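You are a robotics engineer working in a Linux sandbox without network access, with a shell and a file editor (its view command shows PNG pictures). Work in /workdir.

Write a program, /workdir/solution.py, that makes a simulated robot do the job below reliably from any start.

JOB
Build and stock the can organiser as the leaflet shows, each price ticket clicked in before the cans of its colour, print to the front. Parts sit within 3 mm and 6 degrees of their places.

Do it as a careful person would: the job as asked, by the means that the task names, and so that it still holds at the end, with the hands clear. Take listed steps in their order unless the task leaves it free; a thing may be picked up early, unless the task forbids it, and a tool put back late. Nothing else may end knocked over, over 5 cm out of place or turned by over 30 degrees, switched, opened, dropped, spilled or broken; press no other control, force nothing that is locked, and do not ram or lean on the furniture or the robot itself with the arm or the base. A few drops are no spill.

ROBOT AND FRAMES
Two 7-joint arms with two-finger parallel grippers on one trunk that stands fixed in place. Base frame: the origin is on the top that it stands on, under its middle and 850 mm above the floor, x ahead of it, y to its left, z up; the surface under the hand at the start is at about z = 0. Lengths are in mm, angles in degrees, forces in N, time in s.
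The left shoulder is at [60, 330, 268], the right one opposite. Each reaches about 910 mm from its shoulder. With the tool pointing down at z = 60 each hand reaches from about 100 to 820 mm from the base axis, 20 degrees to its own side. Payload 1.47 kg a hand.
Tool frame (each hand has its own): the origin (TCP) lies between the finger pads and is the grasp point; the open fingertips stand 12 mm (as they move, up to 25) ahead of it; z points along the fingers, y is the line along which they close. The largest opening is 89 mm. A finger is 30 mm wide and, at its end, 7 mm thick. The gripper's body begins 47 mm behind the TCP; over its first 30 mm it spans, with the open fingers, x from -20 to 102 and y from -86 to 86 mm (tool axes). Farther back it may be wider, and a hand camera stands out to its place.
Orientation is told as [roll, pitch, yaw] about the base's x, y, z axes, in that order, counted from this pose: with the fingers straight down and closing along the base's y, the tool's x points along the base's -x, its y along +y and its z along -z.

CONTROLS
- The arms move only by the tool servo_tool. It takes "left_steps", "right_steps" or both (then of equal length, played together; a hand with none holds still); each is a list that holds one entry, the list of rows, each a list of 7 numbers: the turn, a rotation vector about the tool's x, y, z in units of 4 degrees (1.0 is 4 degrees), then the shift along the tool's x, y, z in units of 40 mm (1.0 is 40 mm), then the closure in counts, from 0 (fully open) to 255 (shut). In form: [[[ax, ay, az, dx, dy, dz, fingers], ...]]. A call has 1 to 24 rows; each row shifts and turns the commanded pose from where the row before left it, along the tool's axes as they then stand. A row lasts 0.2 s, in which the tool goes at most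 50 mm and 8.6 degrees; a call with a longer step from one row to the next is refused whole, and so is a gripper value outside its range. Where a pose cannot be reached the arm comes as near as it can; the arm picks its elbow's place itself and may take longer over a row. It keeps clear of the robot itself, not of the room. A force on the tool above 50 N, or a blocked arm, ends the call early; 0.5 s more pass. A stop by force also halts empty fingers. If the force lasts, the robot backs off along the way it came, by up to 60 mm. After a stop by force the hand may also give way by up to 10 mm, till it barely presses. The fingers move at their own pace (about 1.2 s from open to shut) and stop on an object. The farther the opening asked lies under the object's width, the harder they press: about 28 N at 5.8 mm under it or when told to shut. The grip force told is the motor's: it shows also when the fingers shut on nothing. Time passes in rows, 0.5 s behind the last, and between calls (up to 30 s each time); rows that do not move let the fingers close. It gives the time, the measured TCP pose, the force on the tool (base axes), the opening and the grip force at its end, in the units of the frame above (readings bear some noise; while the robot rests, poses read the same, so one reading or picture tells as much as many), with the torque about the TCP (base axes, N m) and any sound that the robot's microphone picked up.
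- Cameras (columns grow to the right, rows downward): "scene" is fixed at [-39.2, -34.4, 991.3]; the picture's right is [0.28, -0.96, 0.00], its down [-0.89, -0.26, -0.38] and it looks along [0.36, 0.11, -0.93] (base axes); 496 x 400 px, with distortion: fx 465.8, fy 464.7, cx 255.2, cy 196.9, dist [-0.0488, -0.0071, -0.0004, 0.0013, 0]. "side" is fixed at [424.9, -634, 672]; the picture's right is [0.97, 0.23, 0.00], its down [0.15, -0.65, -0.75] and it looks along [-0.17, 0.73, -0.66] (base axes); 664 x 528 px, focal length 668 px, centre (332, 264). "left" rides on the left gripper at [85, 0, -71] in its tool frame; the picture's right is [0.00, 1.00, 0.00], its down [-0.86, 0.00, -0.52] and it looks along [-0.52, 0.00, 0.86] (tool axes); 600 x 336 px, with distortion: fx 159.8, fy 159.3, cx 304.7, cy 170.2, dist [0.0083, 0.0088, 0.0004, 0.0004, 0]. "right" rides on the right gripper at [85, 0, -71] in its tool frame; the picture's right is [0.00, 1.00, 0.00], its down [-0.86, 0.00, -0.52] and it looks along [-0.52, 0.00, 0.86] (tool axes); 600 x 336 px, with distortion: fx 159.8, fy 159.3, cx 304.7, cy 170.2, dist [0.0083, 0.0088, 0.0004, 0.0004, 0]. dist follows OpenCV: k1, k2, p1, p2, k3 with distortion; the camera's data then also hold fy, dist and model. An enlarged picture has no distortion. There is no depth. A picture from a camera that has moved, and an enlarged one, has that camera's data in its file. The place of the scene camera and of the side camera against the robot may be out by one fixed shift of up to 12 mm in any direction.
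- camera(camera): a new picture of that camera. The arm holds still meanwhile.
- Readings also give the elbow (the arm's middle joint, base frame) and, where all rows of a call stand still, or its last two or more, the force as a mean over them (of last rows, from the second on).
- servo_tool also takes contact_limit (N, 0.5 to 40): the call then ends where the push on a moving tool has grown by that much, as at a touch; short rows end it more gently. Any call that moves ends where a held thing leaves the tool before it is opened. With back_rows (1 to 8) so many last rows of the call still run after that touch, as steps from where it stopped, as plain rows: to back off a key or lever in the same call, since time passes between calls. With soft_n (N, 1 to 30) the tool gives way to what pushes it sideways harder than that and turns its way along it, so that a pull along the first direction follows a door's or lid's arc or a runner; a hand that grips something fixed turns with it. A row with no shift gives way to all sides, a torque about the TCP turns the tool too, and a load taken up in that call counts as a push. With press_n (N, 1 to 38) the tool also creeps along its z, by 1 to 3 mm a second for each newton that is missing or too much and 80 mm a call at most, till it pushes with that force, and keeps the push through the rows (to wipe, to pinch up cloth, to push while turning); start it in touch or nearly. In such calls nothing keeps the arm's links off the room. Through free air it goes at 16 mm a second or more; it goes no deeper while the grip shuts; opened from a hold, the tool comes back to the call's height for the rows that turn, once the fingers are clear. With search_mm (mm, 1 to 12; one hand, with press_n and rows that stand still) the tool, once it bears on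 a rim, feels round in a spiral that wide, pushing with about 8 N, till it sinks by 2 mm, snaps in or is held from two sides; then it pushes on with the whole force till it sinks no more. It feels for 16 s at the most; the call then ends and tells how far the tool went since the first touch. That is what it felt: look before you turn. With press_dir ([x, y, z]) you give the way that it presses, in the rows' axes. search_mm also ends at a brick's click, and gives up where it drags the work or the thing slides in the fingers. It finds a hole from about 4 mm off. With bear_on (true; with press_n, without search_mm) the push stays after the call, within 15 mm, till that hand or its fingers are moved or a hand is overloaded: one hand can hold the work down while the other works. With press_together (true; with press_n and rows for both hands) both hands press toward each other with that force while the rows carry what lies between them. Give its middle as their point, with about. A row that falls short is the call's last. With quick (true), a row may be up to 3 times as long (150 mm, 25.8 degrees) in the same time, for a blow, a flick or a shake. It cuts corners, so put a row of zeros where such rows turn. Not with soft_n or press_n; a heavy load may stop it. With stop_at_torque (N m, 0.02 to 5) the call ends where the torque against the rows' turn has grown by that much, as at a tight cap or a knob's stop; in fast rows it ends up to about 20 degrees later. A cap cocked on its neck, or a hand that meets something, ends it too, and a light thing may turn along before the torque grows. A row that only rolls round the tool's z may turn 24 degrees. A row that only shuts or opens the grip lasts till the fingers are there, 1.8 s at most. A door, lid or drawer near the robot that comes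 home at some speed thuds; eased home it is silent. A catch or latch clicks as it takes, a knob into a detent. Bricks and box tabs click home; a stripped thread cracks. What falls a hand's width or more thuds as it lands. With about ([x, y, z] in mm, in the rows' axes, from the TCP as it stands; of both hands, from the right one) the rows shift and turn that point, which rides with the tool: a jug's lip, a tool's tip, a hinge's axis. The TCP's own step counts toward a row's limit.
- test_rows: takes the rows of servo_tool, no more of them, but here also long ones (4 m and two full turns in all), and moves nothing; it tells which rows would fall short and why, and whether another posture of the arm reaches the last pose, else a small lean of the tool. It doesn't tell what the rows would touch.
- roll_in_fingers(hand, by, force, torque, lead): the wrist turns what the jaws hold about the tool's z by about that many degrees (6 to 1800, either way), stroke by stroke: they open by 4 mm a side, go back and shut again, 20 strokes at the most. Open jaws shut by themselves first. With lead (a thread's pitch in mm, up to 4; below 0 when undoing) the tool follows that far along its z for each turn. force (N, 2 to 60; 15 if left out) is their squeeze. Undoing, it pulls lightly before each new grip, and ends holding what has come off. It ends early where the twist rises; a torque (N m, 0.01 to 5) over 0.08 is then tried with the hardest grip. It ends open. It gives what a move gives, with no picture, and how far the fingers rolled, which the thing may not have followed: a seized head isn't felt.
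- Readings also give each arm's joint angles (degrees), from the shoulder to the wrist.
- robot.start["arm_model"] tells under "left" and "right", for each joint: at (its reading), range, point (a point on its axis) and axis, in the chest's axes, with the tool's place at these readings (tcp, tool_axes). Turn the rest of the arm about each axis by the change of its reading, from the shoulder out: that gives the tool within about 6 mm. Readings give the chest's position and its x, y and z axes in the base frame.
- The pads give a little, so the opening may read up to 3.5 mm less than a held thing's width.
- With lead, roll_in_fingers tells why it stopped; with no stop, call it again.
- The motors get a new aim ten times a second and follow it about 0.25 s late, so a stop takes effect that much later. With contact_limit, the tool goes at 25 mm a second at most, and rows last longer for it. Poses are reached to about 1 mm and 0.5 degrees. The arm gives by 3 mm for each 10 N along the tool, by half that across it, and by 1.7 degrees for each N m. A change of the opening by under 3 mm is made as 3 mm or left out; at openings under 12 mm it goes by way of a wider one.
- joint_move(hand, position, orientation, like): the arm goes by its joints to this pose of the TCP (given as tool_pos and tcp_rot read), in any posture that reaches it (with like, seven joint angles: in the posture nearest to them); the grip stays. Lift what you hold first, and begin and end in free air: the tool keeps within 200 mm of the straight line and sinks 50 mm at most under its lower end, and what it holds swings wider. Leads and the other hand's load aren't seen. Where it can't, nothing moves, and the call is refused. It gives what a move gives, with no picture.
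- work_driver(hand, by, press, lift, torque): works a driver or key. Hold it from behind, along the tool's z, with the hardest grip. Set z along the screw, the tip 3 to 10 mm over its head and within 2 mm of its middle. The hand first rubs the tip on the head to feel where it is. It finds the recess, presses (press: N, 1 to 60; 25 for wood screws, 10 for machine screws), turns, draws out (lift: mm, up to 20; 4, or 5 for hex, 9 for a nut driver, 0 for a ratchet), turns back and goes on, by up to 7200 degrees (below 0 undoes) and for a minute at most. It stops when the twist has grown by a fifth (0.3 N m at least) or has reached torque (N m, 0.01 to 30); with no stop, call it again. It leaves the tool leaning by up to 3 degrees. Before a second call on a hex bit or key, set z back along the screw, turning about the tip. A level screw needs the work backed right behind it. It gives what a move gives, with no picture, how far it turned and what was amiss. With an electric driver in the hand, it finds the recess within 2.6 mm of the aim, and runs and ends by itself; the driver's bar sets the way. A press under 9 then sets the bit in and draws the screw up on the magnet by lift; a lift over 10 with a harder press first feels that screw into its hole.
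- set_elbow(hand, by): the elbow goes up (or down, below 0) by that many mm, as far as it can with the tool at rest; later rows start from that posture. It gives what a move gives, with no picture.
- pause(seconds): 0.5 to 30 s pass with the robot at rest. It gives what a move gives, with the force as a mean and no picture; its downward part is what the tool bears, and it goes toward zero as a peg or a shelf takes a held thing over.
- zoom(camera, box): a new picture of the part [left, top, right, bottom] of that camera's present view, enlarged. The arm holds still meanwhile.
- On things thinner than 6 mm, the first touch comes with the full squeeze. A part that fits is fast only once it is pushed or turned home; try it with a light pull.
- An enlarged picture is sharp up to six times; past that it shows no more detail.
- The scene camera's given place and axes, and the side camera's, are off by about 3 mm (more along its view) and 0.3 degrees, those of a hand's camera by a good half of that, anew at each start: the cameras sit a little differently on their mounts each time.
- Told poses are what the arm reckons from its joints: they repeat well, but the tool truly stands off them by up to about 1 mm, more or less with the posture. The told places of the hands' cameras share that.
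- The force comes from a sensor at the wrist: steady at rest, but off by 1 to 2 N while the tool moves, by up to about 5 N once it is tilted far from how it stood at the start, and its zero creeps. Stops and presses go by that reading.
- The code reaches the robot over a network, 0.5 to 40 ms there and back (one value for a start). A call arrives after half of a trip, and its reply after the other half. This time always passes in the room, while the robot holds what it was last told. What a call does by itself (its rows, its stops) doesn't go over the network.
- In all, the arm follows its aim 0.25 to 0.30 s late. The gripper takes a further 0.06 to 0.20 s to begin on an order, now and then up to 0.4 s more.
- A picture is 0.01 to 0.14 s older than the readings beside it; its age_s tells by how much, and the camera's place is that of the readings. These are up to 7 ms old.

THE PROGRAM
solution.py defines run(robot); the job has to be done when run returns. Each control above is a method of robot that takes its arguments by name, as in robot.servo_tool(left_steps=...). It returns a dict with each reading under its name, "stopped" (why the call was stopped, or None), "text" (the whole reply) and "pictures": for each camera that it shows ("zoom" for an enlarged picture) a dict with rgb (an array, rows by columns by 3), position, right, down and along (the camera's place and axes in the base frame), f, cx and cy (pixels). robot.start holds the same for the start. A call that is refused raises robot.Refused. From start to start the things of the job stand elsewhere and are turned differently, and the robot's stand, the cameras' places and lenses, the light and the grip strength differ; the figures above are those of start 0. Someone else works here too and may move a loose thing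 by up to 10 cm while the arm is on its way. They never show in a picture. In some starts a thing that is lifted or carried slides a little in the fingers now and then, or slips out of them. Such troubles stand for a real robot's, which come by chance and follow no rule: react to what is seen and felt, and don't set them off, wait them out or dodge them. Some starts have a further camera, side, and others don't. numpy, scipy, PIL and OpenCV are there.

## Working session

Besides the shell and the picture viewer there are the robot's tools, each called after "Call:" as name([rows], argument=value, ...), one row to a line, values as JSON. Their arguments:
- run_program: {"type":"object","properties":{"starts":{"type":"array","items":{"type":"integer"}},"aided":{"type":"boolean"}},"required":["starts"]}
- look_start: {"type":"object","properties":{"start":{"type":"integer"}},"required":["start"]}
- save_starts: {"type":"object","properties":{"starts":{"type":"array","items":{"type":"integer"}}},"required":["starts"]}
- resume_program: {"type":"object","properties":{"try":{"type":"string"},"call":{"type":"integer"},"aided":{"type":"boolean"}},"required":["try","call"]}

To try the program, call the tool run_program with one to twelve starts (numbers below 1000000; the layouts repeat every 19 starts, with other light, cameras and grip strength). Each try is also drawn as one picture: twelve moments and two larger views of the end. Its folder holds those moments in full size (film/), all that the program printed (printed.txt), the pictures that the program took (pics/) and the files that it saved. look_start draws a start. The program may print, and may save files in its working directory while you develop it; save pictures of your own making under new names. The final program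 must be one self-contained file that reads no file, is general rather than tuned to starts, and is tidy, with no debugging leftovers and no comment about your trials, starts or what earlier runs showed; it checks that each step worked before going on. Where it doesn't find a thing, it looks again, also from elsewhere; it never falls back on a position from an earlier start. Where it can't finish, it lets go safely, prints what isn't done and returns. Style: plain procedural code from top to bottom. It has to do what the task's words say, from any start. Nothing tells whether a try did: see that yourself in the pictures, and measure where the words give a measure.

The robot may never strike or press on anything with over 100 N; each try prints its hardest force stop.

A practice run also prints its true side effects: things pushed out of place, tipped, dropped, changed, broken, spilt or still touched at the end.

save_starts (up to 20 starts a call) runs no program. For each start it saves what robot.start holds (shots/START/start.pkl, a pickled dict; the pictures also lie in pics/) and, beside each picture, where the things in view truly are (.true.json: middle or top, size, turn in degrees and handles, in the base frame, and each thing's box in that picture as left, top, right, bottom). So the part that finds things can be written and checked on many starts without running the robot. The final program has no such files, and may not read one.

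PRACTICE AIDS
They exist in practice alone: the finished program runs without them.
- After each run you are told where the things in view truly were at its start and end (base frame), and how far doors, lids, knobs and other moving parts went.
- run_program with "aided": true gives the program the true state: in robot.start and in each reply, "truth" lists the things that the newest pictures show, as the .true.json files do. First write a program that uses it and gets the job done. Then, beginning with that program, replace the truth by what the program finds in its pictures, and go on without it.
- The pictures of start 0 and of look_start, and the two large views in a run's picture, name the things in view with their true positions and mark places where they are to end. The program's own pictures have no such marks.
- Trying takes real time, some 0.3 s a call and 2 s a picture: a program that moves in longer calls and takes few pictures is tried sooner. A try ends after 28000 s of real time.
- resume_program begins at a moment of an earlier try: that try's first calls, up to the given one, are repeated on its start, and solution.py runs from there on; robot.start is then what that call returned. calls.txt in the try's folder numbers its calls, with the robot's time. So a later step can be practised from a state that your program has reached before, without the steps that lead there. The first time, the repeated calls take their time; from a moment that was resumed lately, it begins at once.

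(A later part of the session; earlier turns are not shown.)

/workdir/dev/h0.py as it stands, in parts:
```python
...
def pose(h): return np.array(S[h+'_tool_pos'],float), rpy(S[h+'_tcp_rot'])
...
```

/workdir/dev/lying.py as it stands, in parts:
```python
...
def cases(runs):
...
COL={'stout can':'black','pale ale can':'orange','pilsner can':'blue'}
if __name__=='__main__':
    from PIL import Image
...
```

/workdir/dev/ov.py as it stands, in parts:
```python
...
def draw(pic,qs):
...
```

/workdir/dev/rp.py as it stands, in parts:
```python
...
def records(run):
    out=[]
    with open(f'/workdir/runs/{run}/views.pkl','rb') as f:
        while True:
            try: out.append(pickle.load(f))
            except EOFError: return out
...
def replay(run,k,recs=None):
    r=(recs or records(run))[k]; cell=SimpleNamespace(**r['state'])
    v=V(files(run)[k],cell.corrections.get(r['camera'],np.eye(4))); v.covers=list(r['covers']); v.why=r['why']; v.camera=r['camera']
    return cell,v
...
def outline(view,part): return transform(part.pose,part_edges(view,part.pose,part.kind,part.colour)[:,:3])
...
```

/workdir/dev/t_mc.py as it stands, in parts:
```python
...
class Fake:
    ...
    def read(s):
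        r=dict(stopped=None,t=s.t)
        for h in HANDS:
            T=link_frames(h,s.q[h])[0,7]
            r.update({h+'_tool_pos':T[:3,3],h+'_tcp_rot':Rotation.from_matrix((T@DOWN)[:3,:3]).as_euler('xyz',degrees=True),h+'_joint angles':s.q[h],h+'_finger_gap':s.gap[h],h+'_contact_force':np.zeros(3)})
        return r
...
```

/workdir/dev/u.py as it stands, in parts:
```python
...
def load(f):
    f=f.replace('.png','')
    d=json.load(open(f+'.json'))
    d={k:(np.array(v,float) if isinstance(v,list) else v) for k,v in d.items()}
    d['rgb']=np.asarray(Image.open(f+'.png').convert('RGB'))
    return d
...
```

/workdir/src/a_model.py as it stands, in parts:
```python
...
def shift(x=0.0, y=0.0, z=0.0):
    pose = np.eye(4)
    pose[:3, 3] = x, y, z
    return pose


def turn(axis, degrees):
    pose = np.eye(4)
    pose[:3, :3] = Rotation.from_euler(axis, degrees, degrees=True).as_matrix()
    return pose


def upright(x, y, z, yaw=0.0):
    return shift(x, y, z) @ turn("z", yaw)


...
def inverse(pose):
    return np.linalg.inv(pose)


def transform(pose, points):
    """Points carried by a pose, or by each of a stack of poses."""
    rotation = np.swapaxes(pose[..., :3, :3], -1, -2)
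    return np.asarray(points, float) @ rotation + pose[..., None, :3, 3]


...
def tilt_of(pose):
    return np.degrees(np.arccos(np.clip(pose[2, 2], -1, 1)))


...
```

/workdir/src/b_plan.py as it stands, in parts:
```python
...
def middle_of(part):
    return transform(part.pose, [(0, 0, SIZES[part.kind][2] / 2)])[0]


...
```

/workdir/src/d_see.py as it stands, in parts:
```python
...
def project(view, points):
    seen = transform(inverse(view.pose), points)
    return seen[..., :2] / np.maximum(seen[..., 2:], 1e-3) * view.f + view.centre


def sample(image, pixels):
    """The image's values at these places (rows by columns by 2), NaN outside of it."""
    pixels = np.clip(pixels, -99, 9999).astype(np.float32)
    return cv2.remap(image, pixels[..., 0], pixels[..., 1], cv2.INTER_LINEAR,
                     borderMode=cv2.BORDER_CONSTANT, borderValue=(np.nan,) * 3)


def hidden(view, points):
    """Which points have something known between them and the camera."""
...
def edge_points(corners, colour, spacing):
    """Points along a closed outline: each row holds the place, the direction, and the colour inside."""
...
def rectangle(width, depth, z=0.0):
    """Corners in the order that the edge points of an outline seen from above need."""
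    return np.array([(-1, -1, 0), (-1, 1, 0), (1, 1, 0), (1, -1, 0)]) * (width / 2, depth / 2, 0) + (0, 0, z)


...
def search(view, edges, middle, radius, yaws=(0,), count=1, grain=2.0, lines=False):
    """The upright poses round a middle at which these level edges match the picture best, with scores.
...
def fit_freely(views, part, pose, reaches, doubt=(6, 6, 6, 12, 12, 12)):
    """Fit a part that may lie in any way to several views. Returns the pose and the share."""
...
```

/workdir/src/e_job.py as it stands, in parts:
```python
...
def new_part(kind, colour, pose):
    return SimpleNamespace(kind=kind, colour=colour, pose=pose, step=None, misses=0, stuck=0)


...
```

View /workdir/v/a.png

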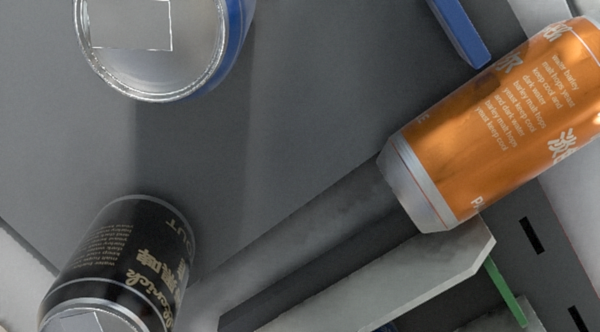

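```bash
cd /workdir && export OMP_NUM_THREADS=1 OPENBLAS_NUM_THREADS=1 && cat > dev/c1.py <<'EOF'
# cache the stored searches with a lying can in view
exec(open('/workdir/dev/lying.py').read().split("if __name__")[0])
out=[];seen={}
for run,ks,cv,t in cases(['036_start%d'%s for s in (0,1,4,6,7,12,14,18)]):
    key=(run,t['name'],tuple(np.round(np.array(t['centre'])/40)))
    seen[key]=seen.get(key,0)+1
    if seen[key]<=3: out.append((run,ks,t))
for run,ks,name,c in (('038_start304',[70,71,72,73],'pale ale can',[198,-77,34]),('038_start311',[72,73,74,75],'stout can',[290,-95,43]),('038_start311',[76,77,78,79],'stout can',[290,-95,43])):
    out.append((run,ks,dict(name=name,centre=c,yaw=0,tilt=90)))
pickle.dump(out,open('/workdir/dev/lying.pkl','wb')); print(len(out))
EOF
python3 dev/c1.py
cat > dev/c2.py <<'EOF'
exec(open('/workdir/dev/lying.py').read().split("if __name__")[0])
from PIL import Image
SLEEVE = ((11, 26.5), (98, 26.5), (106, 22.5))
def sleeve_edges(view, pose, colour):
    x, y, _ = transform(inverse(pose), [view.pose[:3, 3]])[0]
    angles = np.arctan2(y, x) + np.linspace(1, -1, 7) * np.arccos(min(26.5 / np.hypot(x, y), 0.9))
    foot, shoulder, neck = (np.c_[r * np.cos(angles), r * np.sin(angles), np.full(7, z)] for z, r in SLEEVE)
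    return edge_points(np.r_[foot, shoulder[-1:], neck[::-1], shoulder[:1]], colour, 5)
_pe=part_edges
def part_edges(view,pose,kind,colour): return sleeve_edges(view,pose,colour) if kind=='can' else _pe(view,pose,kind,colour)
C=pickle.load(open('/workdir/dev/lying.pkl','rb')); RR={}; ims=[]; seen=set(); out=[]
for run,ks,t in C:
    R=RR.setdefault(run,None) or records(run); RR[run]=R
    cv=[replay(run,k,R) for k in ks]; views=[v for _,v in cv]
    part=new_part('can',COL[t['name']],None)
    fits=[fit_freely(views,part,upright(*t['centre'],yaw)@turn('y',90)@shift(z=-55.5),(6,3,1.5),(3,3,3,12,12,0)) for yaw in range(0,360,20)]
    fits.sort(key=lambda f:-f[1]); pose,share=fits[0]
    flip=max([f[1] for f in fits if f[0][:3,2]@pose[:3,2]<-.9],default=0)
    part.pose=pose; d=middle_of(part)-t['centre']
    print(run,ks[0],part.colour,'%.2f flip %.2f'%(share,flip),d,'axial %.1f'%(d@pose[:3,2]),'dir %.0f tilt %.0f'%(np.degrees(np.arctan2(pose[1,2],pose[0,2])),tilt_of(pose)),t['yaw'],t['tilt'],flush=True)
    out.append((run,ks,t,pose))
    key=(run,t['name'],tuple(np.round(np.array(t['centre'])/40)))
    if key in seen: continue
    seen.add(key)
    for v in sorted(views,key=lambda v:-v.f/np.linalg.norm(v.pose[:3,3]-t['centre']))[:2]:
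        u,w=project(v,np.array([t['centre']]))[0]; s=v.f/np.linalg.norm(v.pose[:3,3]-t['centre'])
        im=cv2.getRectSubPix(draw(v,[(outline(v,part),(0,255,0)),(transform(pose,[(0,0,z) for z in range(111,125)]),(255,0,0))],2),(int(320*s),int(320*s)),(2*u,2*w)); ims.append(cv2.resize(im,(200,200),interpolation=cv2.INTER_AREA))
pickle.dump(out,open('/workdir/dev/lying2.pkl','wb'))
ims=ims[:48]; n=8; ims+=[ims[0]*0]*(-len(ims)%n)
Image.fromarray(np.vstack([np.hstack(ims[j:j+n]) for j in range(0,len(ims),n)])).save('/workdir/v/a.png')
EOF
time python3 dev/c2.py
```

```text
57
036_start0 155 black 0.58 flip 0.47 [1.72 0.85 1.21] axial -1.0 dir 147 tilt 90 56.0 90
036_start0 159 black 0.50 flip 0.43 [1.7  0.23 1.84] axial -1.3 dir 146 tilt 91 56.0 90
036_start0 163 black 0.51 flip 0.45 [0.94 1.33 0.18] axial -0.0 dir 145 tilt 92 56.0 90
036_start0 191 black 0.37 flip 0.37 [ 2.31 -2.96  2.86] axial -3.5 dir 91 tilt 101 -180.0 90
036_start1 149 orange 0.76 flip 0.71 [-1.18  1.11 -0.21] axial -1.4 dir -75 tilt 89 -165.0 90
036_start1 158 blue 0.55 flip 0.48 [ 0.88 -1.75 -3.89] axial 2.4 dir -59 tilt 97 31.0 90
036_start1 167 black 0.46 flip 0.42 [-3.19 -1.53 -3.96] axial 3.9 dir -144 tilt 96 -55.0 90
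036_start1 167 blue 0.57 flip 0.51 [-0.31  0.6  -0.47] axial -0.7 dir -57 tilt 90 33.0 90
036_start1 171 black 0.41 flip 0.34 [-3.31  0.15 -0.04] axial -2.5 dir 38 tilt 83 -55.0 90
036_start1 171 blue 0.54 flip 0.47 [-0.26  0.73 -0.54] axial -0.8 dir -57 tilt 90 33.0 90
036_start1 175 black 0.43 flip 0.38 [-2.82 -1.13 -3.17] axial 3.3 dir -144 tilt 96 -55.0 90
036_start4 152 blue 0.54 flip 0.50 [10.08 -1.12  0.33] axial -9.9 dir -174 tilt 92 98.0 90
036_start4 167 black 0.54 flip 0.39 [ 0.89 -2.27 -0.6 ] axial -1.8 dir 147 tilt 103 -77.0 103
036_start4 167 blue 0.60 flip 0.59 [ 7.86 -1.42 -3.27] axial -7.6 dir -173 tilt 90 98.0 90
036_start4 171 black 0.47 flip 0.30 [ 2.84 -2.41  1.95] axial -4.0 dir 147 tilt 103 -74.0 103
036_start4 171 blue 0.59 flip 0.58 [ 5.66 -1.56 -1.1 ] axial 5.4 dir 7 tilt 86 98.0 90
036_start4 179 black 0.49 flip 0.40 [ 2.41 -2.73  0.55] axial -3.5 dir 147 tilt 103 -68.0 103
036_start4 185 orange 0.72 flip 0.53 [-4.24 -0.05 -1.28] axial 3.7 dir 150 tilt 93 59.0 90
036_start6 113 orange 0.58 flip 0.50 [ 0.66  1.97 -0.67] axial -2.0 dir -98 tilt 90 -8.0 90
036_start6 118 orange 0.67 flip 0.59 [-0.56 -3.28 -2.48] axial 3.5 dir -98 tilt 95 -8.0 90
036_start6 124 orange 0.64 flip 0.55 [-0.64 -2.87 -2.13] axial 3.1 dir -98 tilt 95 -8.0 90
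036_start6 167 blue 0.65 flip 0.59 [2.65 1.24 0.49] axial -2.8 dir -157 tilt 80 127.0 98
036_start6 175 blue 0.70 flip 0.61 [-0.86 -0.15  1.64] axial -1.0 dir 24 tilt 97 127.0 98
036_start6 179 blue 0.72 flip 0.71 [-0.57  0.63  1.11] axial -0.4 dir 22 tilt 96 127.0 98
036_start6 185 black 0.33 flip 0.32 [ 0.31 -2.63 -6.52] axial -4.6 dir 92 tilt 72 8.0 90
036_start6 189 black 0.37 flip 0.36 [ 0.97 -4.62 -3.86] axial -5.4 dir 91 tilt 77 8.0 90
036_start6 193 black 0.37 flip 0.29 [-1.8   1.17 -0.99] axial -1.4 dir -82 tilt 90 8.0 90
036_start7 103 orange 0.60 flip 0.51 [-0.82 -1.65 -2.88] axial 2.0 dir -92 tilt 96 1.0 90
036_start7 112 orange 0.62 flip 0.51 [ 0.12  0.34 -0.13] axial -0.3 dir -89 tilt 88 1.0 90
036_start7 112 blue 0.57 flip 0.56 [-1.36 -7.39 -3.84] axial -8.1 dir 86 tilt 78 0.0 90
036_start7 116 orange 0.64 flip 0.55 [-0.01  0.45 -0.55] axial -0.5 dir -89 tilt 88 1.0 90
036_start7 116 blue 0.58 flip 0.55 [-0.36 -3.85 -2.98] axial 4.2 dir -91 tilt 96 0.0 90
036_start7 120 blue 0.62 flip 0.45 [-0.33 -3.52 -2.59] axial 3.8 dir -90 tilt 97 0.0 90
036_start12 101 orange 0.72 flip 0.60 [0.1  1.42 0.09] axial -1.1 dir -68 tilt 60 143.0 60
036_start12 105 orange 0.77 flip 0.62 [ 0.49  0.47 -0.53] axial -0.5 dir -67 tilt 59 143.0 60
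036_start12 109 orange 0.77 flip 0.54 [ 1.04  0.45 -1.07] axial -0.6 dir -68 tilt 58 143.0 60
036_start12 135 orange 0.67 flip 0.54 [ 1.57 -5.15 -1.19] axial 5.4 dir -79 tilt 94 11.0 92
036_start12 135 orange 0.68 flip 0.57 [ 0.46  1.07 -0.17] axial -1.0 dir -82 tilt 90 -172.0 90
036_start12 139 orange 0.62 flip 0.50 [ 1.48 -5.3  -1.03] axial 5.5 dir -79 tilt 94 11.0 92
036_start12 139 orange 0.60 flip 0.54 [ 0.55 -0.09 -1.76] axial 0.1 dir -82 tilt 87 -172.0 90
036_start12 143 orange 0.65 flip 0.52 [ 1.9  -6.23  0.73] axial 6.4 dir -79 tilt 92 11.0 92
036_start12 143 orange 0.65 flip 0.58 [ 1.47 -0.75 -2.6 ] axial 0.7 dir -82 tilt 86 -172.0 90
036_start12 162 black 0.46 flip 0.41 [1.7  1.2  4.54] axial -2.6 dir -165 tilt 98 104.0 90
036_start12 162 orange 0.62 flip 0.49 [0.07 1.03 0.5 ] axial -1.0 dir -88 tilt 90 -178.0 90
036_start12 167 black 0.42 flip 0.39 [ 1.21  0.11 -0.23] axial -1.2 dir -166 tilt 92 104.0 90
036_start12 167 orange 0.69 flip 0.60 [-0.14 -6.83 -0.8 ] axial 6.8 dir -87 tilt 89 -178.0 90
036_start12 177 black 0.52 flip 0.38 [1.36 0.47 0.74] axial -1.4 dir -166 tilt 90 104.0 90
036_start14 115 orange 0.66 flip 0.54 [ 0.03 -0.18  0.58] axial -0.2 dir 98 tilt 90 7.0 90
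036_start14 122 orange 0.63 flip 0.61 [-1.73 -0.5  -2.64] axial 0.5 dir 108 tilt 100 7.0 90
036_start14 131 orange 0.78 flip 0.69 [-3.24  2.94 -3.25] axial 3.9 dir 101 tilt 97 7.0 90
036_start14 140 black 0.46 flip 0.35 [-1.01  0.3  -3.7 ] axial -0.9 dir -0 tilt 92 89.0 90
036_start18 125 black 0.52 flip 0.47 [-1.76  0.72 -0.39] axial -1.1 dir 33 tilt 91 -56.0 90
036_start18 129 black 0.54 flip 0.49 [-1.98  0.02 -0.84] axial -1.6 dir 34 tilt 90 -56.0 90
036_start18 137 black 0.43 flip 0.39 [0.82 1.96 0.57] axial -1.7 dir -146 tilt 84 -56.0 90
038_start304 70 orange 0.55 flip 0.47 [-3.35 -0.39 -2.98] axial 3.7 dir -179 tilt 98 0 90
038_start311 72 black 0.35 flip 0.28 [-6.57  0.8  -2.71] axial 4.5 dir 124 tilt 93 0 90
038_start311 76 black 0.33 flip 0.30 [-6.52  0.68 -0.87] axial 4.4 dir 126 tilt 92 0 90
real	2m44.342s
user	2m37.465s
sys	0m0.355s
```

View /workdir/v/a.png

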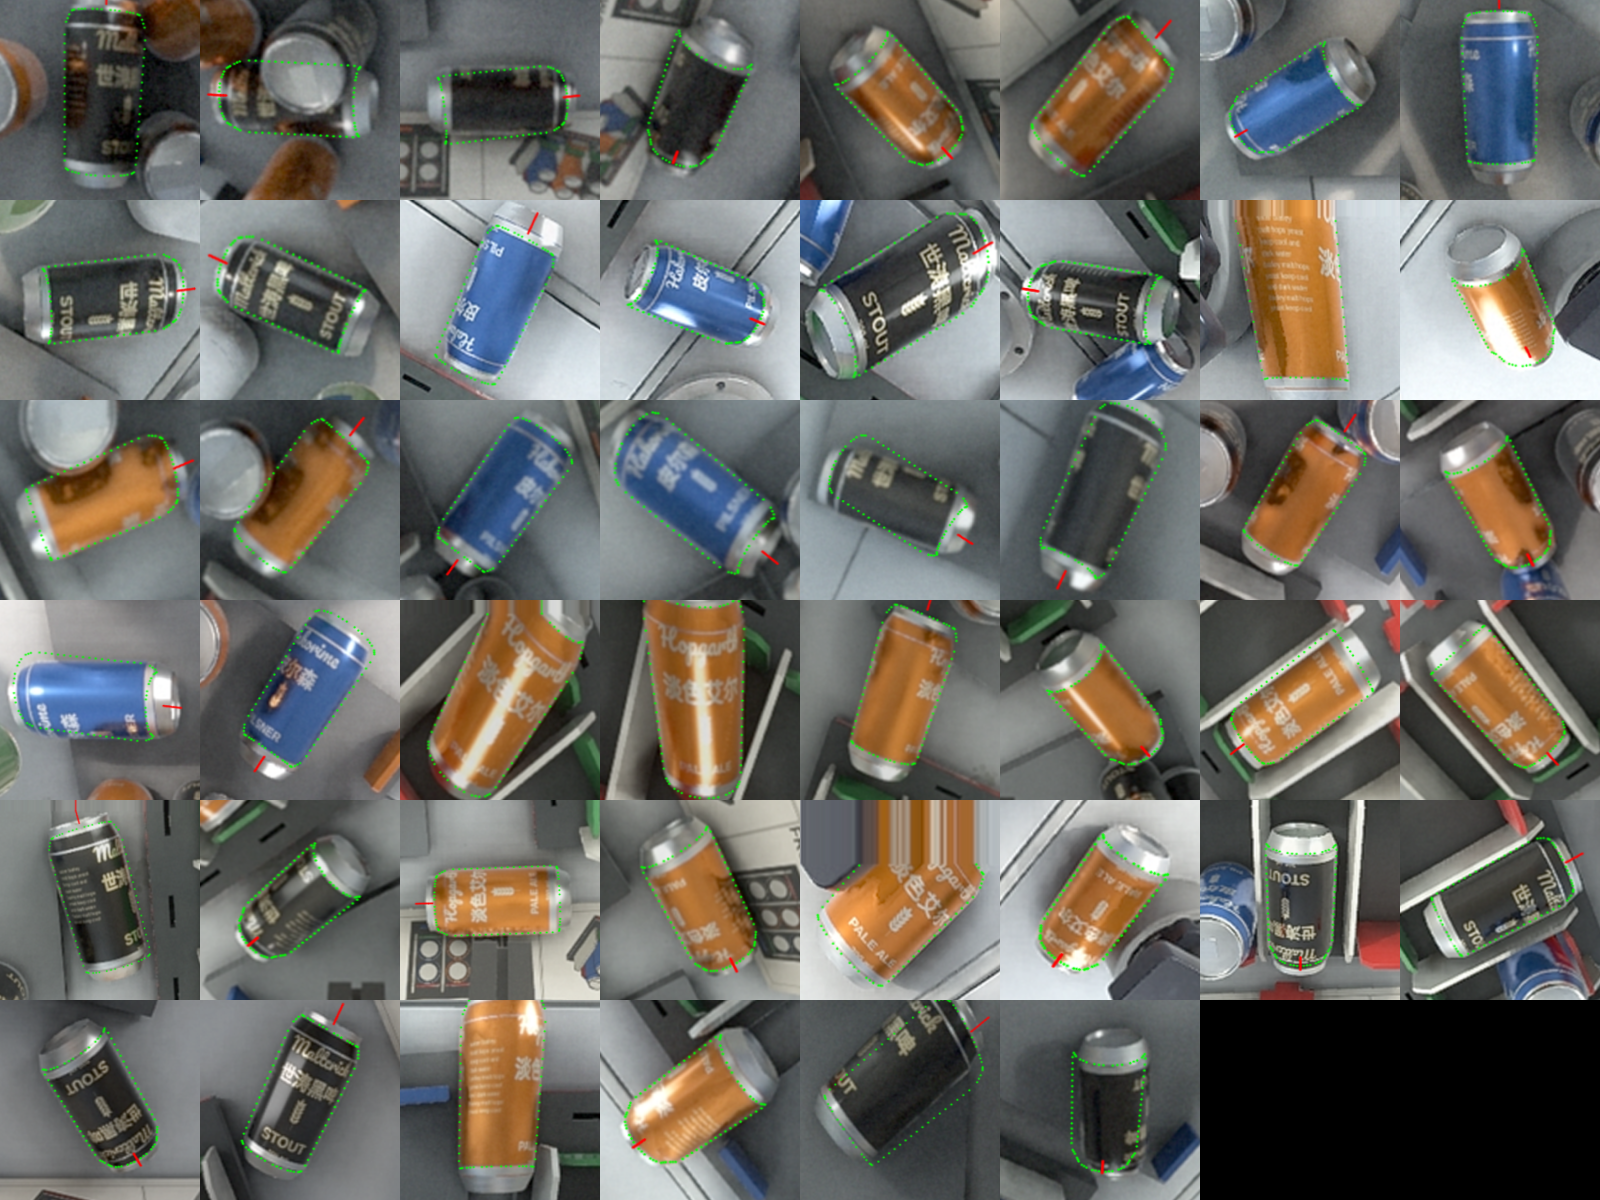

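```bash
cd /workdir && export OMP_NUM_THREADS=1 OPENBLAS_NUM_THREADS=1 && cat > dev/c3.py <<'EOF'
exec(open('/workdir/dev/lying.py').read().split("if __name__")[0])
from PIL import Image
C=pickle.load(open('/workdir/dev/lying2.pkl','rb')); RR={}
# true direction of the lid
DIR={('036_start0',56):146,('036_start0',-180):90,('036_start1',-165):-75,('036_start1',31):-59,('036_start1',33):-57,('036_start1',-55):-145,('036_start4',98):8,('036_start4',-77):147,('036_start4',-74):147,('036_start4',-68):147,('036_start4',59):149,
('036_start6',-8):-98,('036_start6',127):23,('036_start6',8):-82,('036_start7',1):-89,('036_start7',0):-90,('036_start12',143):-68,('036_start12',11):-79,('036_start12',-172):-82,('036_start12',104):-166,('036_start12',-178):-88,
('036_start14',7):97,('036_start14',89):-1,('036_start18',-56):34,('038_start304',0):-178,('038_start311',0):125}
acc={c:[] for c in ('black','orange','blue')}; sil={c:[] for c in acc}; out=[]
for run,ks,t,_ in C:
    R=RR.setdefault(run,None) or records(run); RR[run]=R
    pose=upright(*t['centre'],DIR[run,int(t['yaw'])])@turn('y',t['tilt'])@shift(z=-55.5)
    out.append((run,ks,COL[t['name']],pose))
    if '311' in run: continue
    for k in ks:
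        c,v=replay(run,k,R); s=v.f/np.linalg.norm(v.pose[:3,3]-t['centre'])
        x,y,z=transform(inverse(pose),[v.pose[:3,3]])[0]; a0=np.arctan2(y,x)
        if s<1.2: continue
        A,Z=np.meshgrid(a0+np.radians(np.linspace(-60,60,100)),np.arange(-10,120,.2))
        r=np.interp(Z,[0,8,97,106,111],[19,26.5,26.5,22.5,22.5])
        acc[COL[t['name']]].append(sample(v.image,project(v,transform(pose,np.dstack([r*np.cos(A),r*np.sin(A),Z])))))
        if abs(z-55)<.25*np.hypot(x,y):
            S,Z=np.meshgrid(np.arange(-35,35,.2),np.arange(-10,120,.2))
            sil[COL[t['name']]].append(sample(v.image,project(v,transform(pose,np.dstack([-S*np.sin(a0),S*np.cos(a0),Z])))))
pickle.dump(out,open('/workdir/dev/lying3.pkl','wb'))
ims=[]
for d in (acc,sil):
  for c in d:
    print(c,len(d[c]))
    if d[c]: ims.append(np.nan_to_num(np.nanmedian(d[c],0)))
im=(255*np.clip(np.hstack(ims)/1.8,0,1)**.7).astype('u1').copy()
for z in range(0,120,10): cv2.putText(im,str(z),(2,(z+10)*5),0,.4,(0,255,0)); im[(z+10)*5,::6]=(0,255,0)
Image.fromarray(im).save('/workdir/v/a.png')
EOF
python3 dev/c3.py 2>&1 | grep -v Warn
```

```text
black 0
orange 0
blue 0
black 0
orange 0
blue 0
Traceback (most recent call last):
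  File "/workdir/dev/c3.py", line 30, in <module>
    im=(255*np.clip(np.hstack(ims)/1.8,0,1)**.7).astype('u1').copy()
                    ~~~~~~~~~^^^^^
ValueError: need at least one array to concatenate
```

View /workdir/v/a.png

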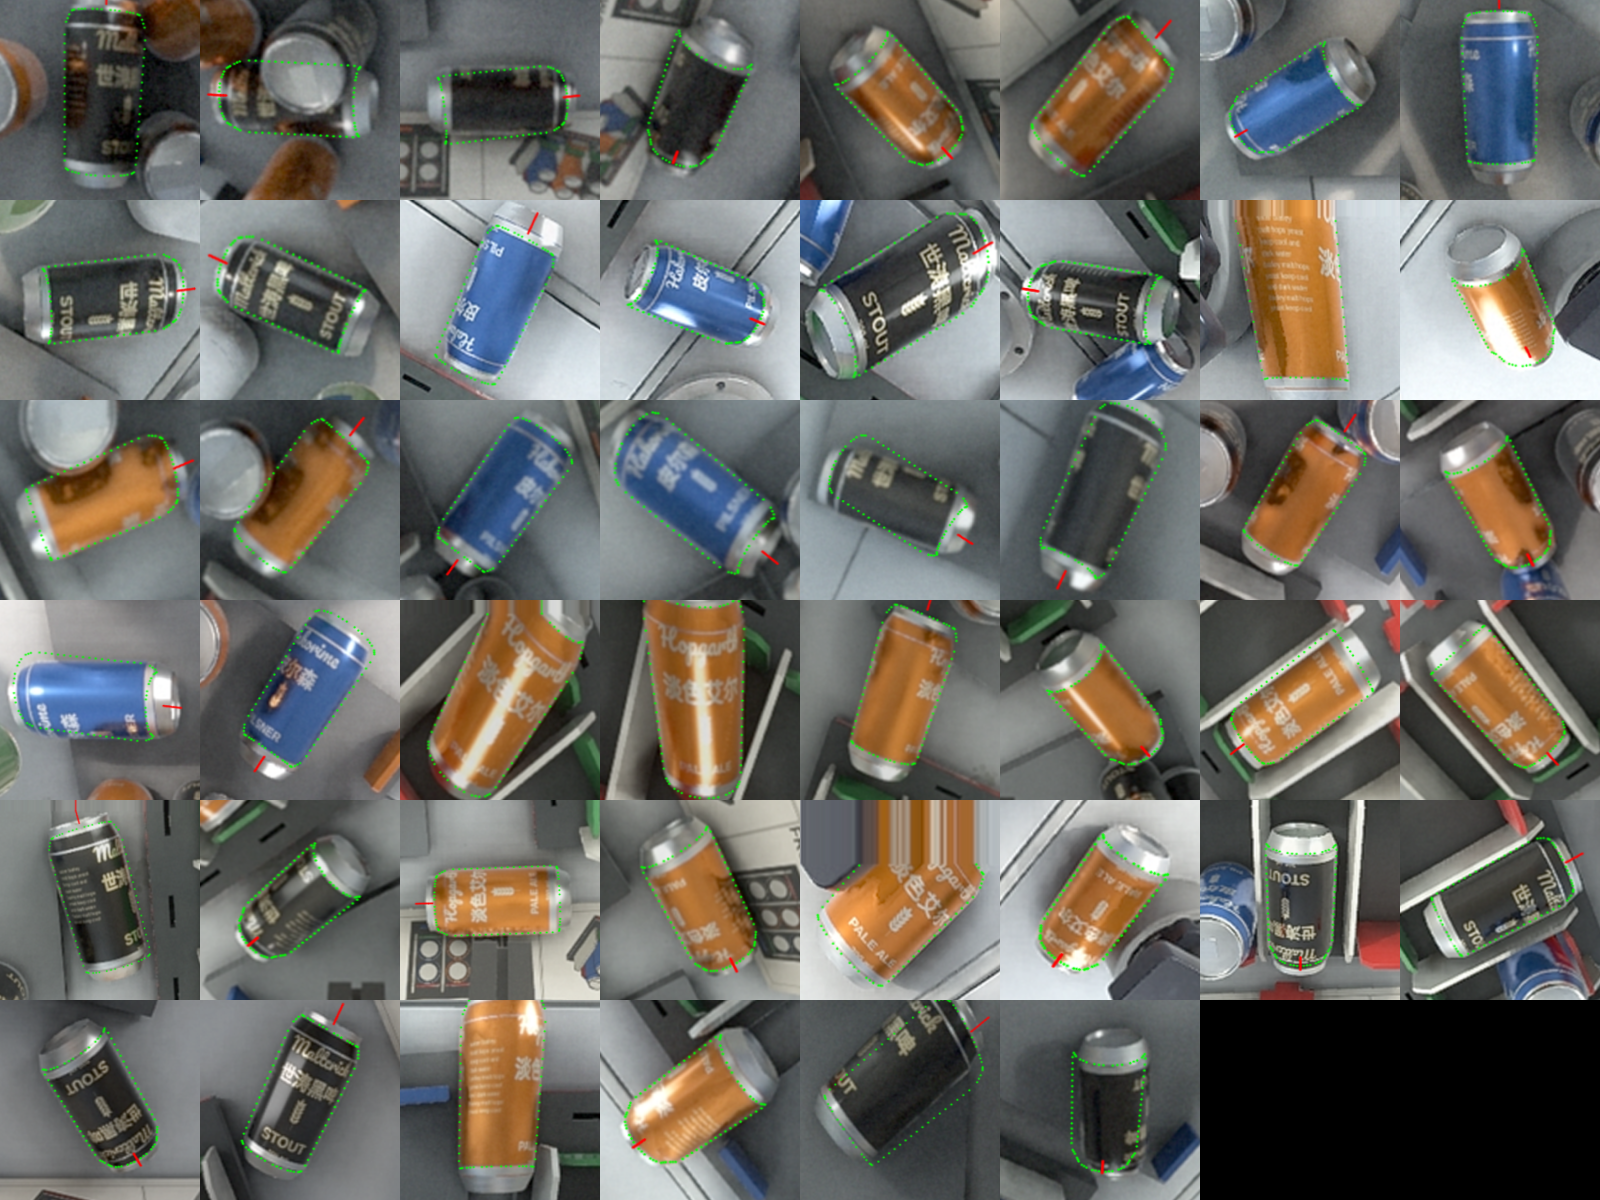

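```bash
cd /workdir && export OMP_NUM_THREADS=1 OPENBLAS_NUM_THREADS=1 && sed -i 's/if s<1.2: continue/if s<.6: continue/' dev/c3.py && rm v/a.png && python3 dev/c3.py 2>&1 | grep -v Warn
```

```text
black 70
orange 74
blue 42
black 36
orange 34
blue 14
```

View /workdir/v/a.png

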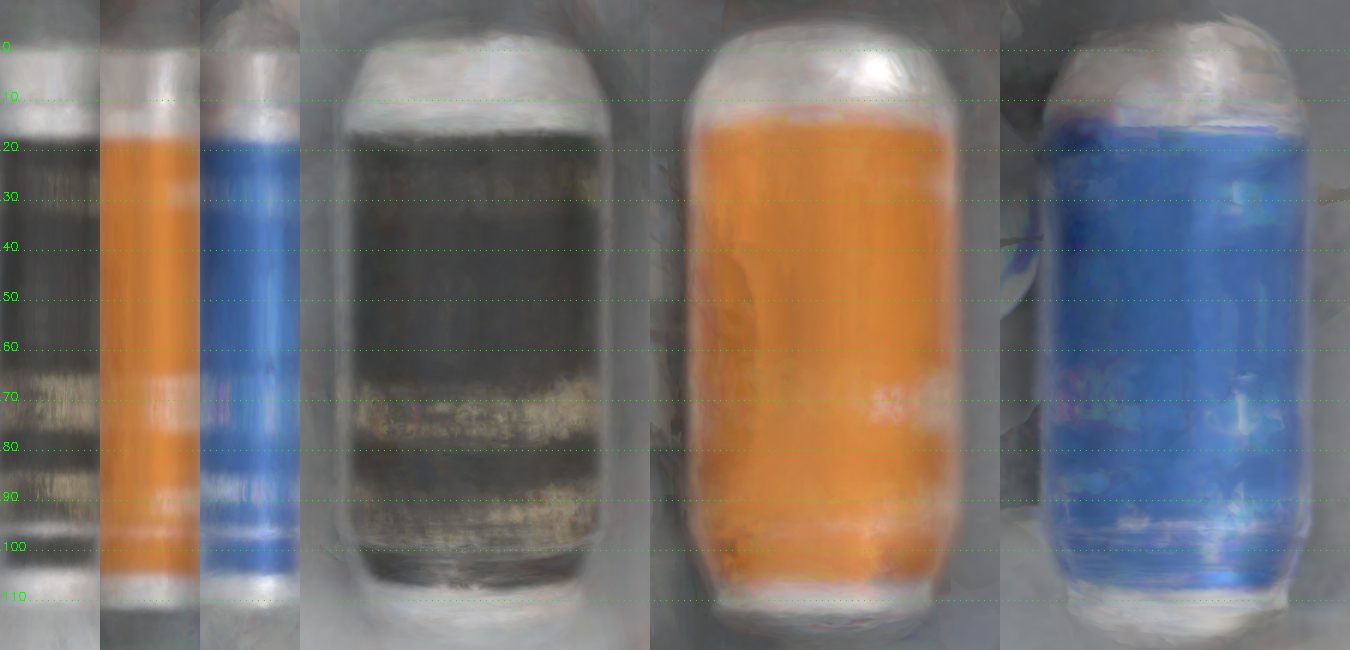

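```bash
cd /workdir && export OMP_NUM_THREADS=1 OPENBLAS_NUM_THREADS=1 && cat > dev/c4.py <<'EOF'
exec(open('/workdir/dev/lying.py').read().split("if __name__")[0])
from PIL import Image
MODE=sys.argv[1]
CAN_SIDE = ((0, 12, 95, 105, 111), (19, 26.5, 26.5, 22.6, 22.3))
def band(view, pose, heights):
    x, y, _ = transform(inverse(pose), [view.pose[:3, 3]])[0]
    angles = np.arctan2(y, x) + np.linspace(1, -1, 6) * np.arccos(min(26.5 / np.hypot(x, y), 0.9))
    arcs = np.array([np.c_[r * np.cos(angles), r * np.sin(angles), np.full(6, z)] for z, r in zip(heights,np.interp(heights,*CAN_SIDE))])
    return np.r_[arcs[0], arcs[1:-1,-1], arcs[-1,::-1], arcs[-2:0:-1,0]]
def sleeve_edges(view, pose, colour):
    e=edge_points(band(view,pose,(17.5,95,104.5)), colour, 4)
    if MODE=='b':
        f=edge_points(band(view,pose,(0,12,17.5)),'white',4); g=edge_points(band(view,pose,(104.5,111)),'white',4)
        e=np.r_[e,f[f[:,2]<12],g[g[:,2]>110.9]]
    return e
_pe=part_edges
def part_edges(view,pose,kind,colour): return sleeve_edges(view,pose,colour) if kind=='can' else _pe(view,pose,kind,colour)
def ring_test(view,pose):
    x,y,z=transform(inverse(pose),[view.pose[:3,3]])[0]; a0=np.arctan2(y,x)
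    A,Z=np.meshgrid(a0+np.radians(np.linspace(-50,50,21)),np.arange(-12,124,1.))
    r=np.interp(Z,*CAN_SIDE)
    P=transform(pose,np.dstack([r*np.cos(A),r*np.sin(A),Z]))
    c=sample(view.image,project(view,P)).min(2); c[hidden(view,P.reshape(-1,3)).reshape(c.shape)]=np.nan
    return np.nanmedian(c,1)
C=pickle.load(open('/workdir/dev/lying3.pkl','rb')); RR={}
for run,ks,col,true in C:
    R=RR.setdefault(run,None) or records(run); RR[run]=R
    views=[replay(run,k,R)[1] for k in ks]
    part=new_part('can',col,true); m=middle_of(part)
    flipped=true@shift(z=61)@turn('x',180)@shift(z=-61)
    (p,s),(q,f)=[fit_freely(views,part,shift(2,-2,1)@x,(5,2.5,1.2),(3,3,3,6,6,0)) for x in (true,flipped)]
    one=[fit_freely([v],part,p,(2.5,1.2),(0,6,6,4,0,0))[1]-fit_freely([v],part,q,(2.5,1.2),(0,6,6,4,0,0))[1] for v in views]
    part.pose=p; d=middle_of(part)-m
    print(run,ks[0],col,'%.2f flip %.2f  %.2f'%(s,f,s-f),d.round(1),'ang %.0f'%np.degrees(np.arccos(p[:3,2]@true[:3,2])),np.round(one,2),flush=True)
EOF
(python3 dev/c4.py a > /tmp/ca.txt 2>&1 & python3 dev/c4.py b > /tmp/cb.txt 2>&1; wait); paste <(cut -c5-95 /tmp/ca.txt) <(cut -d' ' -f4-9 /tmp/cb.txt)
```

```text
start0 155 black 0.67 flip 0.52  0.14 [1.  1.6 1.8] ang 1 [ 0.12  0.04 -0.06  0.19]	0.66 flip 0.43  0.24 [0.9
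start0 159 black 0.60 flip 0.45  0.16 [1.  1.2 1.6] ang 1 [ 0.11  0.08 -0.02  0.22]	0.64 flip 0.37  0.27 [0.8
start0 163 black 0.53 flip 0.53  0.01 [1.8 1.7 2.1] ang 2 [ 0.08  0.09 -0.06 -0.01]	0.59 flip 0.39  0.20 [0.9
start0 191 black 0.40 flip 0.49  -0.10 [ 3.2 -0.6  3. ] ang 2 [ 0.04 -0.23  0.01  0.03]	0.47 flip 0.30  0.17 [
start1 149 orange 0.88 flip 0.72  0.15 [-0.8 -0.   0.7] ang 0 [0.02 0.16 0.16 0.18]	0.82 flip 0.45  0.37 [-0.8
start1 158 blue 0.64 flip 0.58  0.05 [-0.1  0.8 -0. ] ang 1 [0.15 0.18 0.07 0.01]	0.65 flip 0.50  0.15 [-0.2
start1 167 black 0.56 flip 0.53  0.03 [-0.9  1.3  0.6] ang 1 [-0.18 -0.04  0.23 -0.14]	0.52 flip 0.33  0.19 [-0.7
start1 167 blue 0.66 flip 0.59  0.07 [ 0.4 -0.3 -0.5] ang 0 [0.05 0.11 0.11 0.08]	0.65 flip 0.46  0.19 [
start1 171 black 0.54 flip 0.45  0.09 [-0.7  1.4  0.9] ang 1 [-0.14  0.05  0.08 -0.16]	0.53 flip 0.38  0.15 [-0.6
start1 171 blue 0.65 flip 0.53  0.12 [ 0.5 -0.  -0.1] ang 0 [0.01 0.12 0.11 0.15]	0.65 flip 0.42  0.23 [0.5
start1 175 black 0.53 flip 0.56  -0.03 [-1.   1.1  0.2] ang 1 [-0.14  0.01  0.18 -0.09]	0.50 flip 0.41  0.09 [-0.8
start4 152 blue 0.62 flip 0.60  0.02 [-0.3 -2.2 -0.9] ang 2 [0.04 0.1  0.09 0.07]	0.60 flip 0.46  0.14 [-1.1
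start4 167 black 0.52 flip 0.50  0.03 [ 0.1 -1.7 -0.2] ang 1 [-0.01 -0.1  -0.14 -0.04]	0.57 flip 0.43  0.14 [
start4 167 blue 0.66 flip 0.53  0.13 [ 0.1 -2.5 -1.7] ang 2 [ 0.13  0.2   0.18 -0.02]	0.54 flip 0.47  0.08 [
start4 171 black 0.46 flip 0.36  0.10 [ 2.4 -1.9  2.4] ang 1 [ 0.43 -0.05 -0.04 -0.07]	0.51 flip 0.41  0.09 [
start4 171 blue 0.63 flip 0.55  0.08 [ 2.7 -2.7  1.7] ang 1 [0.21 0.07 0.05 0.03]	0.61 flip 0.45  0.15 [
start4 179 black 0.43 flip 0.46  -0.02 [ 1.6 -1.9  1. ] ang 0 [-0.09 -0.06  0.08  0.01]	0.51 flip 0.35  0.16 [
start4 185 orange 0.74 flip 0.55  0.19 [ 0.3 -2.1  1.4] ang 0 [0.29 0.23 0.25 0.22]	0.57 flip 0.40  0.17 [
start6 113 orange 0.83 flip 0.71  0.13 [ 0.5  0.6 -0.2] ang 0 [0.11 0.14 0.05 0.12]	0.80 flip 0.55  0.26 [0.7
start6 118 orange 0.71 flip 0.65  0.05 [-0.4 -1.5 -1.8] ang 1 [0.17 0.19 0.06 0.23]	0.64 flip 0.55  0.09 [-0.5
start6 124 orange 0.70 flip 0.65  0.06 [-0.5 -1.5 -1.7] ang 0 [0.15 0.1  0.08 0.06]	0.66 flip 0.51  0.15 [-0.6
start6 167 blue 0.60 flip 0.59  0.01 [0.3 0.2 1.2] ang 2 [0.   0.06 0.08 0.09]	0.59 flip 0.30  0.29 [0.1
start6 175 blue 0.66 flip 0.56  0.10 [0.8 0.1 0.8] ang 2 [ 0.07 -0.    0.05  0.12]	0.67 flip 0.43  0.25 [0.8
start6 179 blue 0.72 flip 0.65  0.07 [0.4 0.6 2.5] ang 1 [0.   0.09 0.18 0.08]	0.64 flip 0.48  0.16 [0.5
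start6 185 black 0.42 flip 0.42  0.00 [0.4 0.3 0. ] ang 0 [0.04 0.09 0.08 0.07]	0.56 flip 0.30  0.26 [1.2
start6 189 black 0.50 flip 0.47  0.03 [0.2 0.1 0.4] ang 0 [ 0.08  0.07 -0.05  0.08]	0.59 flip 0.36  0.23 [0.3
start6 193 black 0.48 flip 0.40  0.09 [-1.9 -0.2 -0.4] ang 0 [ 0.22 -0.05  0.05  0.15]	0.55 flip 0.36  0.19 [0.5
start7 103 orange 0.77 flip 0.64  0.12 [-0.  -0.8 -0.5] ang 2 [0.16 0.2  0.08 0.13]	0.72 flip 0.55  0.17 [-0.2
start7 112 orange 0.77 flip 0.61  0.15 [ 0.3 -0.6  0.7] ang 1 [0.03 0.09 0.2  0.16]	0.78 flip 0.50  0.28 [
start7 112 blue 0.78 flip 0.63  0.15 [ 0.4 -0.3  1.6] ang 0 [0.18 0.14 0.11 0.07]	0.69 flip 0.47  0.21 [
start7 116 orange 0.80 flip 0.71  0.10 [-0.  -0.7 -0.3] ang 1 [0.08 0.08 0.1  0.1 ]	0.79 flip 0.53  0.26 [
start7 116 blue 0.70 flip 0.52  0.18 [ 0.1 -0.3  1.2] ang 0 [0.15 0.19 0.11 0.05]	0.61 flip 0.45  0.16 [
start7 120 blue 0.72 flip 0.61  0.11 [-0.2 -0.3  1.3] ang 0 [0.12 0.22 0.08 0.12]	0.64 flip 0.48  0.16 [-0.2
start12 101 orange 0.78 flip 0.61  0.17 [0.3 0.7 1.2] ang 1 [0.   0.16 0.13 0.11]	0.70 flip 0.48  0.23 [-0.2
start12 105 orange 0.80 flip 0.59  0.21 [ 0.8 -0.4  0.4] ang 1 [0.22 0.11 0.08 0.07]	0.71 flip 0.47  0.24 [
start12 109 orange 0.76 flip 0.53  0.23 [ 1.  -0.1  0.2] ang 1 [0.09 0.23 0.11 0.2 ]	0.60 flip 0.46  0.14 [0.7
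start12 135 orange 0.76 flip 0.63  0.13 [ 0.3 -0.8  0.6] ang 2 [0.1  0.18 0.05 0.2 ]	0.66 flip 0.52  0.14 [
start12 135 orange 0.83 flip 0.67  0.15 [ 0.5  0.1 -0.3] ang 0 [0.07 0.18 0.19 0.17]	0.79 flip 0.50  0.29 [0.8
start12 139 orange 0.80 flip 0.65  0.14 [ 0.3 -0.8  1.1] ang 2 [0.08 0.13 0.03 0.21]	0.73 flip 0.50  0.23 [
start12 139 orange 0.73 flip 0.59  0.14 [0.6 0.2 0.7] ang 1 [0.09 0.14 0.2  0.11]	0.74 flip 0.47  0.27 [
start12 143 orange 0.84 flip 0.67  0.16 [ 0.7 -0.6  2.1] ang 1 [0.21 0.09 0.07 0.15]	0.74 flip 0.50  0.24 [
start12 143 orange 0.67 flip 0.51  0.17 [ 0.9 -0.5  1.3] ang 0 [0.08 0.17 0.13 0.19]	0.63 flip 0.47  0.17 [
start12 162 black 0.58 flip 0.46  0.13 [0.5 0.4 1.3] ang 1 [ 0.11  0.09  0.05 -0.07]	0.53 flip 0.39  0.14 [0.7
start12 162 orange 0.84 flip 0.70  0.14 [ 0.2 -0.1  0.9] ang 0 [ 0.13 -0.01  0.09  0.23]	0.69 flip 0.55  0.14 [
start12 167 black 0.52 flip 0.46  0.06 [-0.2 -0.2  1. ] ang 1 [ 0.03  0.04  0.05 -0.04]	0.50 flip 0.35  0.15 [
start12 167 orange 0.90 flip 0.72  0.18 [-0.6 -0.5 -0.4] ang 1 [0.19 0.11 0.11 0.15]	0.69 flip 0.56  0.13 [-0.6
start12 177 black 0.58 flip 0.45  0.13 [ 0.6 -0.   1.9] ang 1 [0.07 0.13 0.28 0.18]	0.52 flip 0.32  0.20 [
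start14 115 orange 0.86 flip 0.74  0.12 [-0.   0.7  1. ] ang 0 [ 0.12  0.05  0.16 -0.03]	0.67 flip 0.54  0.13 [0.
start14 122 orange 0.89 flip 0.85  0.04 [1.3 0.1 1.6] ang 1 [0.   0.04 0.04 0.  ]	0.67 flip 0.56  0.12 [1.2
start14 131 orange 0.85 flip 0.79  0.07 [0.2 1.1 1.5] ang 1 [0.   0.16 0.06 0.09]	0.75 flip 0.56  0.20 [-0.2
start14 140 black 0.49 flip 0.44  0.05 [ 0.4  0.1 -4.4] ang 2 [-0.08  0.03 -0.07 -0.03]	0.57 flip 0.36  0.22 [-0.3
start18 125 black 0.65 flip 0.46  0.19 [-0.9  1.5  0.3] ang 0 [0.19 0.07 0.05 0.07]	0.60 flip 0.38  0.22 [-1.2
start18 129 black 0.53 flip 0.53  -0.00 [-1.3  0.   0.8] ang 1 [0.18 0.05 0.12 0.03]	0.57 flip 0.39  0.18 [-0.6
start18 137 black 0.52 flip 0.51  0.01 [-0.5 -0.8  0.2] ang 1 [ 0.1   0.08  0.16 -0.02]	0.51 flip 0.39  0.11 [-0.6
start304 70 orange 0.77 flip 0.59  0.18 [-0.1 -0.6  0.5] ang 2 [0.14 0.07 0.12 0.15]	0.67 flip 0.47  0.20 [
start311 72 black 0.33 flip 0.28  0.05 [ 1.3 -2.9  4.5] ang 3 [ 0.11  0.    0.   -0.07]	0.23 flip 0.29  -0.06 [-0.8
start311 76 black 0.28 flip 0.24  0.03 [ 0.1 -4.9  5.9] ang 3 [-0.03 -0.08  0.    0.  ]	0.22 flip 0.29  -0.07 [-0.6
```

```bash
cd /workdir && export OMP_NUM_THREADS=1 OPENBLAS_NUM_THREADS=1 && cat > dev/c5.py <<'EOF'
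import sys
sys.argv=['','b']+sys.argv[1:]
exec(open('/workdir/dev/c4.py').read().split("C=pickle")[0])
run='038_start311'; R=records(run); part=new_part('can','black',None); ims=[]
for k in range(71,128):
    c,v=replay(run,k,R); px=project(v,np.array([[290,-95,43]]))[0]
    if not ((px>30).all() and (px<np.array([570,302])).all()): continue
    e=edge_points(rectangle(87,55,26.5),'black',4)
    cand=search(v,e,np.array([290,-95,16]),50,range(0,180,6),2,grain=3)
    fits=[fit_freely([v],part,p@shift(z=26.5)@turn('y',s)@shift(z=-61),(7,3,1.2),(0,6,6,6,0,0)) for p,_ in cand for s in (90,-90)]
    part.pose,s=max(fits,key=lambda f:f[1])
    print(k,int(c.readings['t']),middle_of(part).round(1),'%.0f'%np.degrees(np.arctan2(part.pose[1,2],part.pose[0,2])),np.round([f[1] for f in fits],2),np.round([x for _,x in cand],2))
EOF
python3 dev/c5.py
```

```text
71 549 [298.8 -95.3  42.5] 106 [0.31 0.29 0.23 0.2 ] [0.43 0.31]
72 552 [276.1 -97.6  42.5] 128 [0.72 0.49 0.11 0.15] [0.61 0.36]
73 557 [280.6 -93.   42.5] 128 [0.45 0.38 0.25 0.33] [0.58 0.37]
74 561 [295.4 -81.6  42.5] -12 [0.2  0.27 0.24 0.33] [0.48 0.4 ]
75 565 [280.7 -93.   42.5] 129 [0.53 0.19 0.29 0.22] [0.58 0.39]
76 569 [276.6 -97.5  42.5] 128 [0.75 0.47 0.28 0.21] [0.58 0.36]
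77 573 [284.6 -92.   42.5] 121 [0.39 0.39 0.28 0.21] [0.47 0.43]
78 576 [242.  -84.   42.5] 28 [0.3  0.28 0.2  0.2 ] [0.48 0.41]
79 580 [280.3 -93.6  42.5] 128 [0.55 0.45 0.24 0.25] [0.6 0.4]
80 588 [276.5 -98.4  42.5] 128 [0.57 0.41 0.21 0.18] [0.58 0.34]
81 593 [283.4 -92.6  42.5] 125 [0.38 0.34 0.23 0.28] [0.6  0.37]
82 595 [287.1 -90.2  42.5] 123 [0.37 0.35 0.25 0.18] [0.51 0.38]
83 599 [285.4 -91.2  42.5] 130 [0.45 0.35 0.17 0.21] [0.62 0.37]
84 611 [276.1 -98.2  42.5] 128 [0.68 0.43 0.25 0.25] [0.6  0.35]
85 616 [276.  -97.2  42.5] 128 [0.67 0.46 0.17 0.21] [0.52 0.4 ]
86 619 [277.  -96.8  42.5] 128 [0.57 0.23 0.24 0.2 ] [0.54 0.4 ]
87 623 [275.8 -97.3  42.5] 128 [0.76 0.51 0.25 0.24] [0.59 0.37]
89 632 [276.9 -95.5  42.5] 127 [0.45 0.35 0.3  0.25] [0.57 0.39]
90 636 [249.6 -79.6  42.5] 17 [0.39 0.34 0.25 0.23] [0.49 0.41]
91 641 [275.1 -97.1  42.5] 128 [0.55 0.33 0.25 0.22] [0.6  0.39]
92 651 [275.2 -97.2  42.5] -52 [0.41 0.45 0.26 0.24] [0.46 0.41]
93 657 [275.9 -98.3  42.5] 128 [0.59 0.45 0.19 0.16] [0.49 0.38]
94 659 [276.5 -97.4  42.5] 128 [0.78 0.38 0.15 0.16] [0.56 0.35]
95 663 [285.7 -89.8  42.5] 135 [0.39 0.37 0.18 0.21] [0.54 0.39]
96 668 [280.6 -82.1  42.5] -47 [0.45 0.46 0.15 0.18] [0.48 0.39]
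98 678 [278.6 -96.1  42.5] 126 [0.45 0.28 0.22 0.22] [0.58 0.41]
99 683 [ 267.4 -122.3   42.5] 39 [0.56 0.5  0.   0.38] [0.49 0.42]
101 700 [241.4 -81.5  42.5] 13 [0.25 0.19 0.25 0.23] [0.5  0.41]
102 703 [266.2 -87.1  42.5] 111 [0.3  0.26 0.   0.  ] [0.44 0.41]
103 707 [292.6 -79.9  42.5] -4 [0.22 0.25 0.23 0.3 ] [0.46 0.45]
105 718 [280.1 -95.6  42.5] 129 [0.39 0.35 0.24 0.33] [0.65 0.39]
108 733 [275.1 -99.1  42.5] 129 [0.6  0.33 0.18 0.19] [0.6  0.35]
109 737 [267.8 -86.5  42.5] 127 [0.33 0.19 0.25 0.28] [0.54 0.3 ]
110 741 [275.2 -97.9  42.5] 129 [0.61 0.45 0.19 0.27] [0.55 0.38]
113 753 [273.8 -84.3  42.5] 126 [0.35 0.24 0.22 0.23] [0.49 0.37]
115 764 [251.3 -78.3  42.5] -168 [0.28 0.35 0.25 0.25] [0.52 0.43]
116 769 [276.7 -97.9  42.5] 127 [0.51 0.37 0.14 0.19] [0.54 0.29]
118 776 [279.2 -96.1  42.5] 127 [0.58 0.35 0.22 0.2 ] [0.61 0.37]
119 780 [275.  -98.1  42.5] 127 [0.51 0.24 0.31 0.31] [0.52 0.24]
120 790 [ 291.4 -110.1   42.5] 138 [0.18 0.18 0.19 0.19] [0.49 0.41]
121 795 [279.9 -95.5  42.5] 130 [0.53 0.21 0.21 0.19] [0.47 0.39]
123 801 [308.  -82.5  42.5] 90 [0. 0. 0. 0.] [0.46 0.38]
124 807 [267.6 -91.2  42.5] -51 [0.28 0.42 0.34 0.18] [0.48 0.33]
127 817 [ 287.1 -106.2   42.5] 134 [0.19 0.22 0.23 0.19] [0.43 0.4 ]
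```

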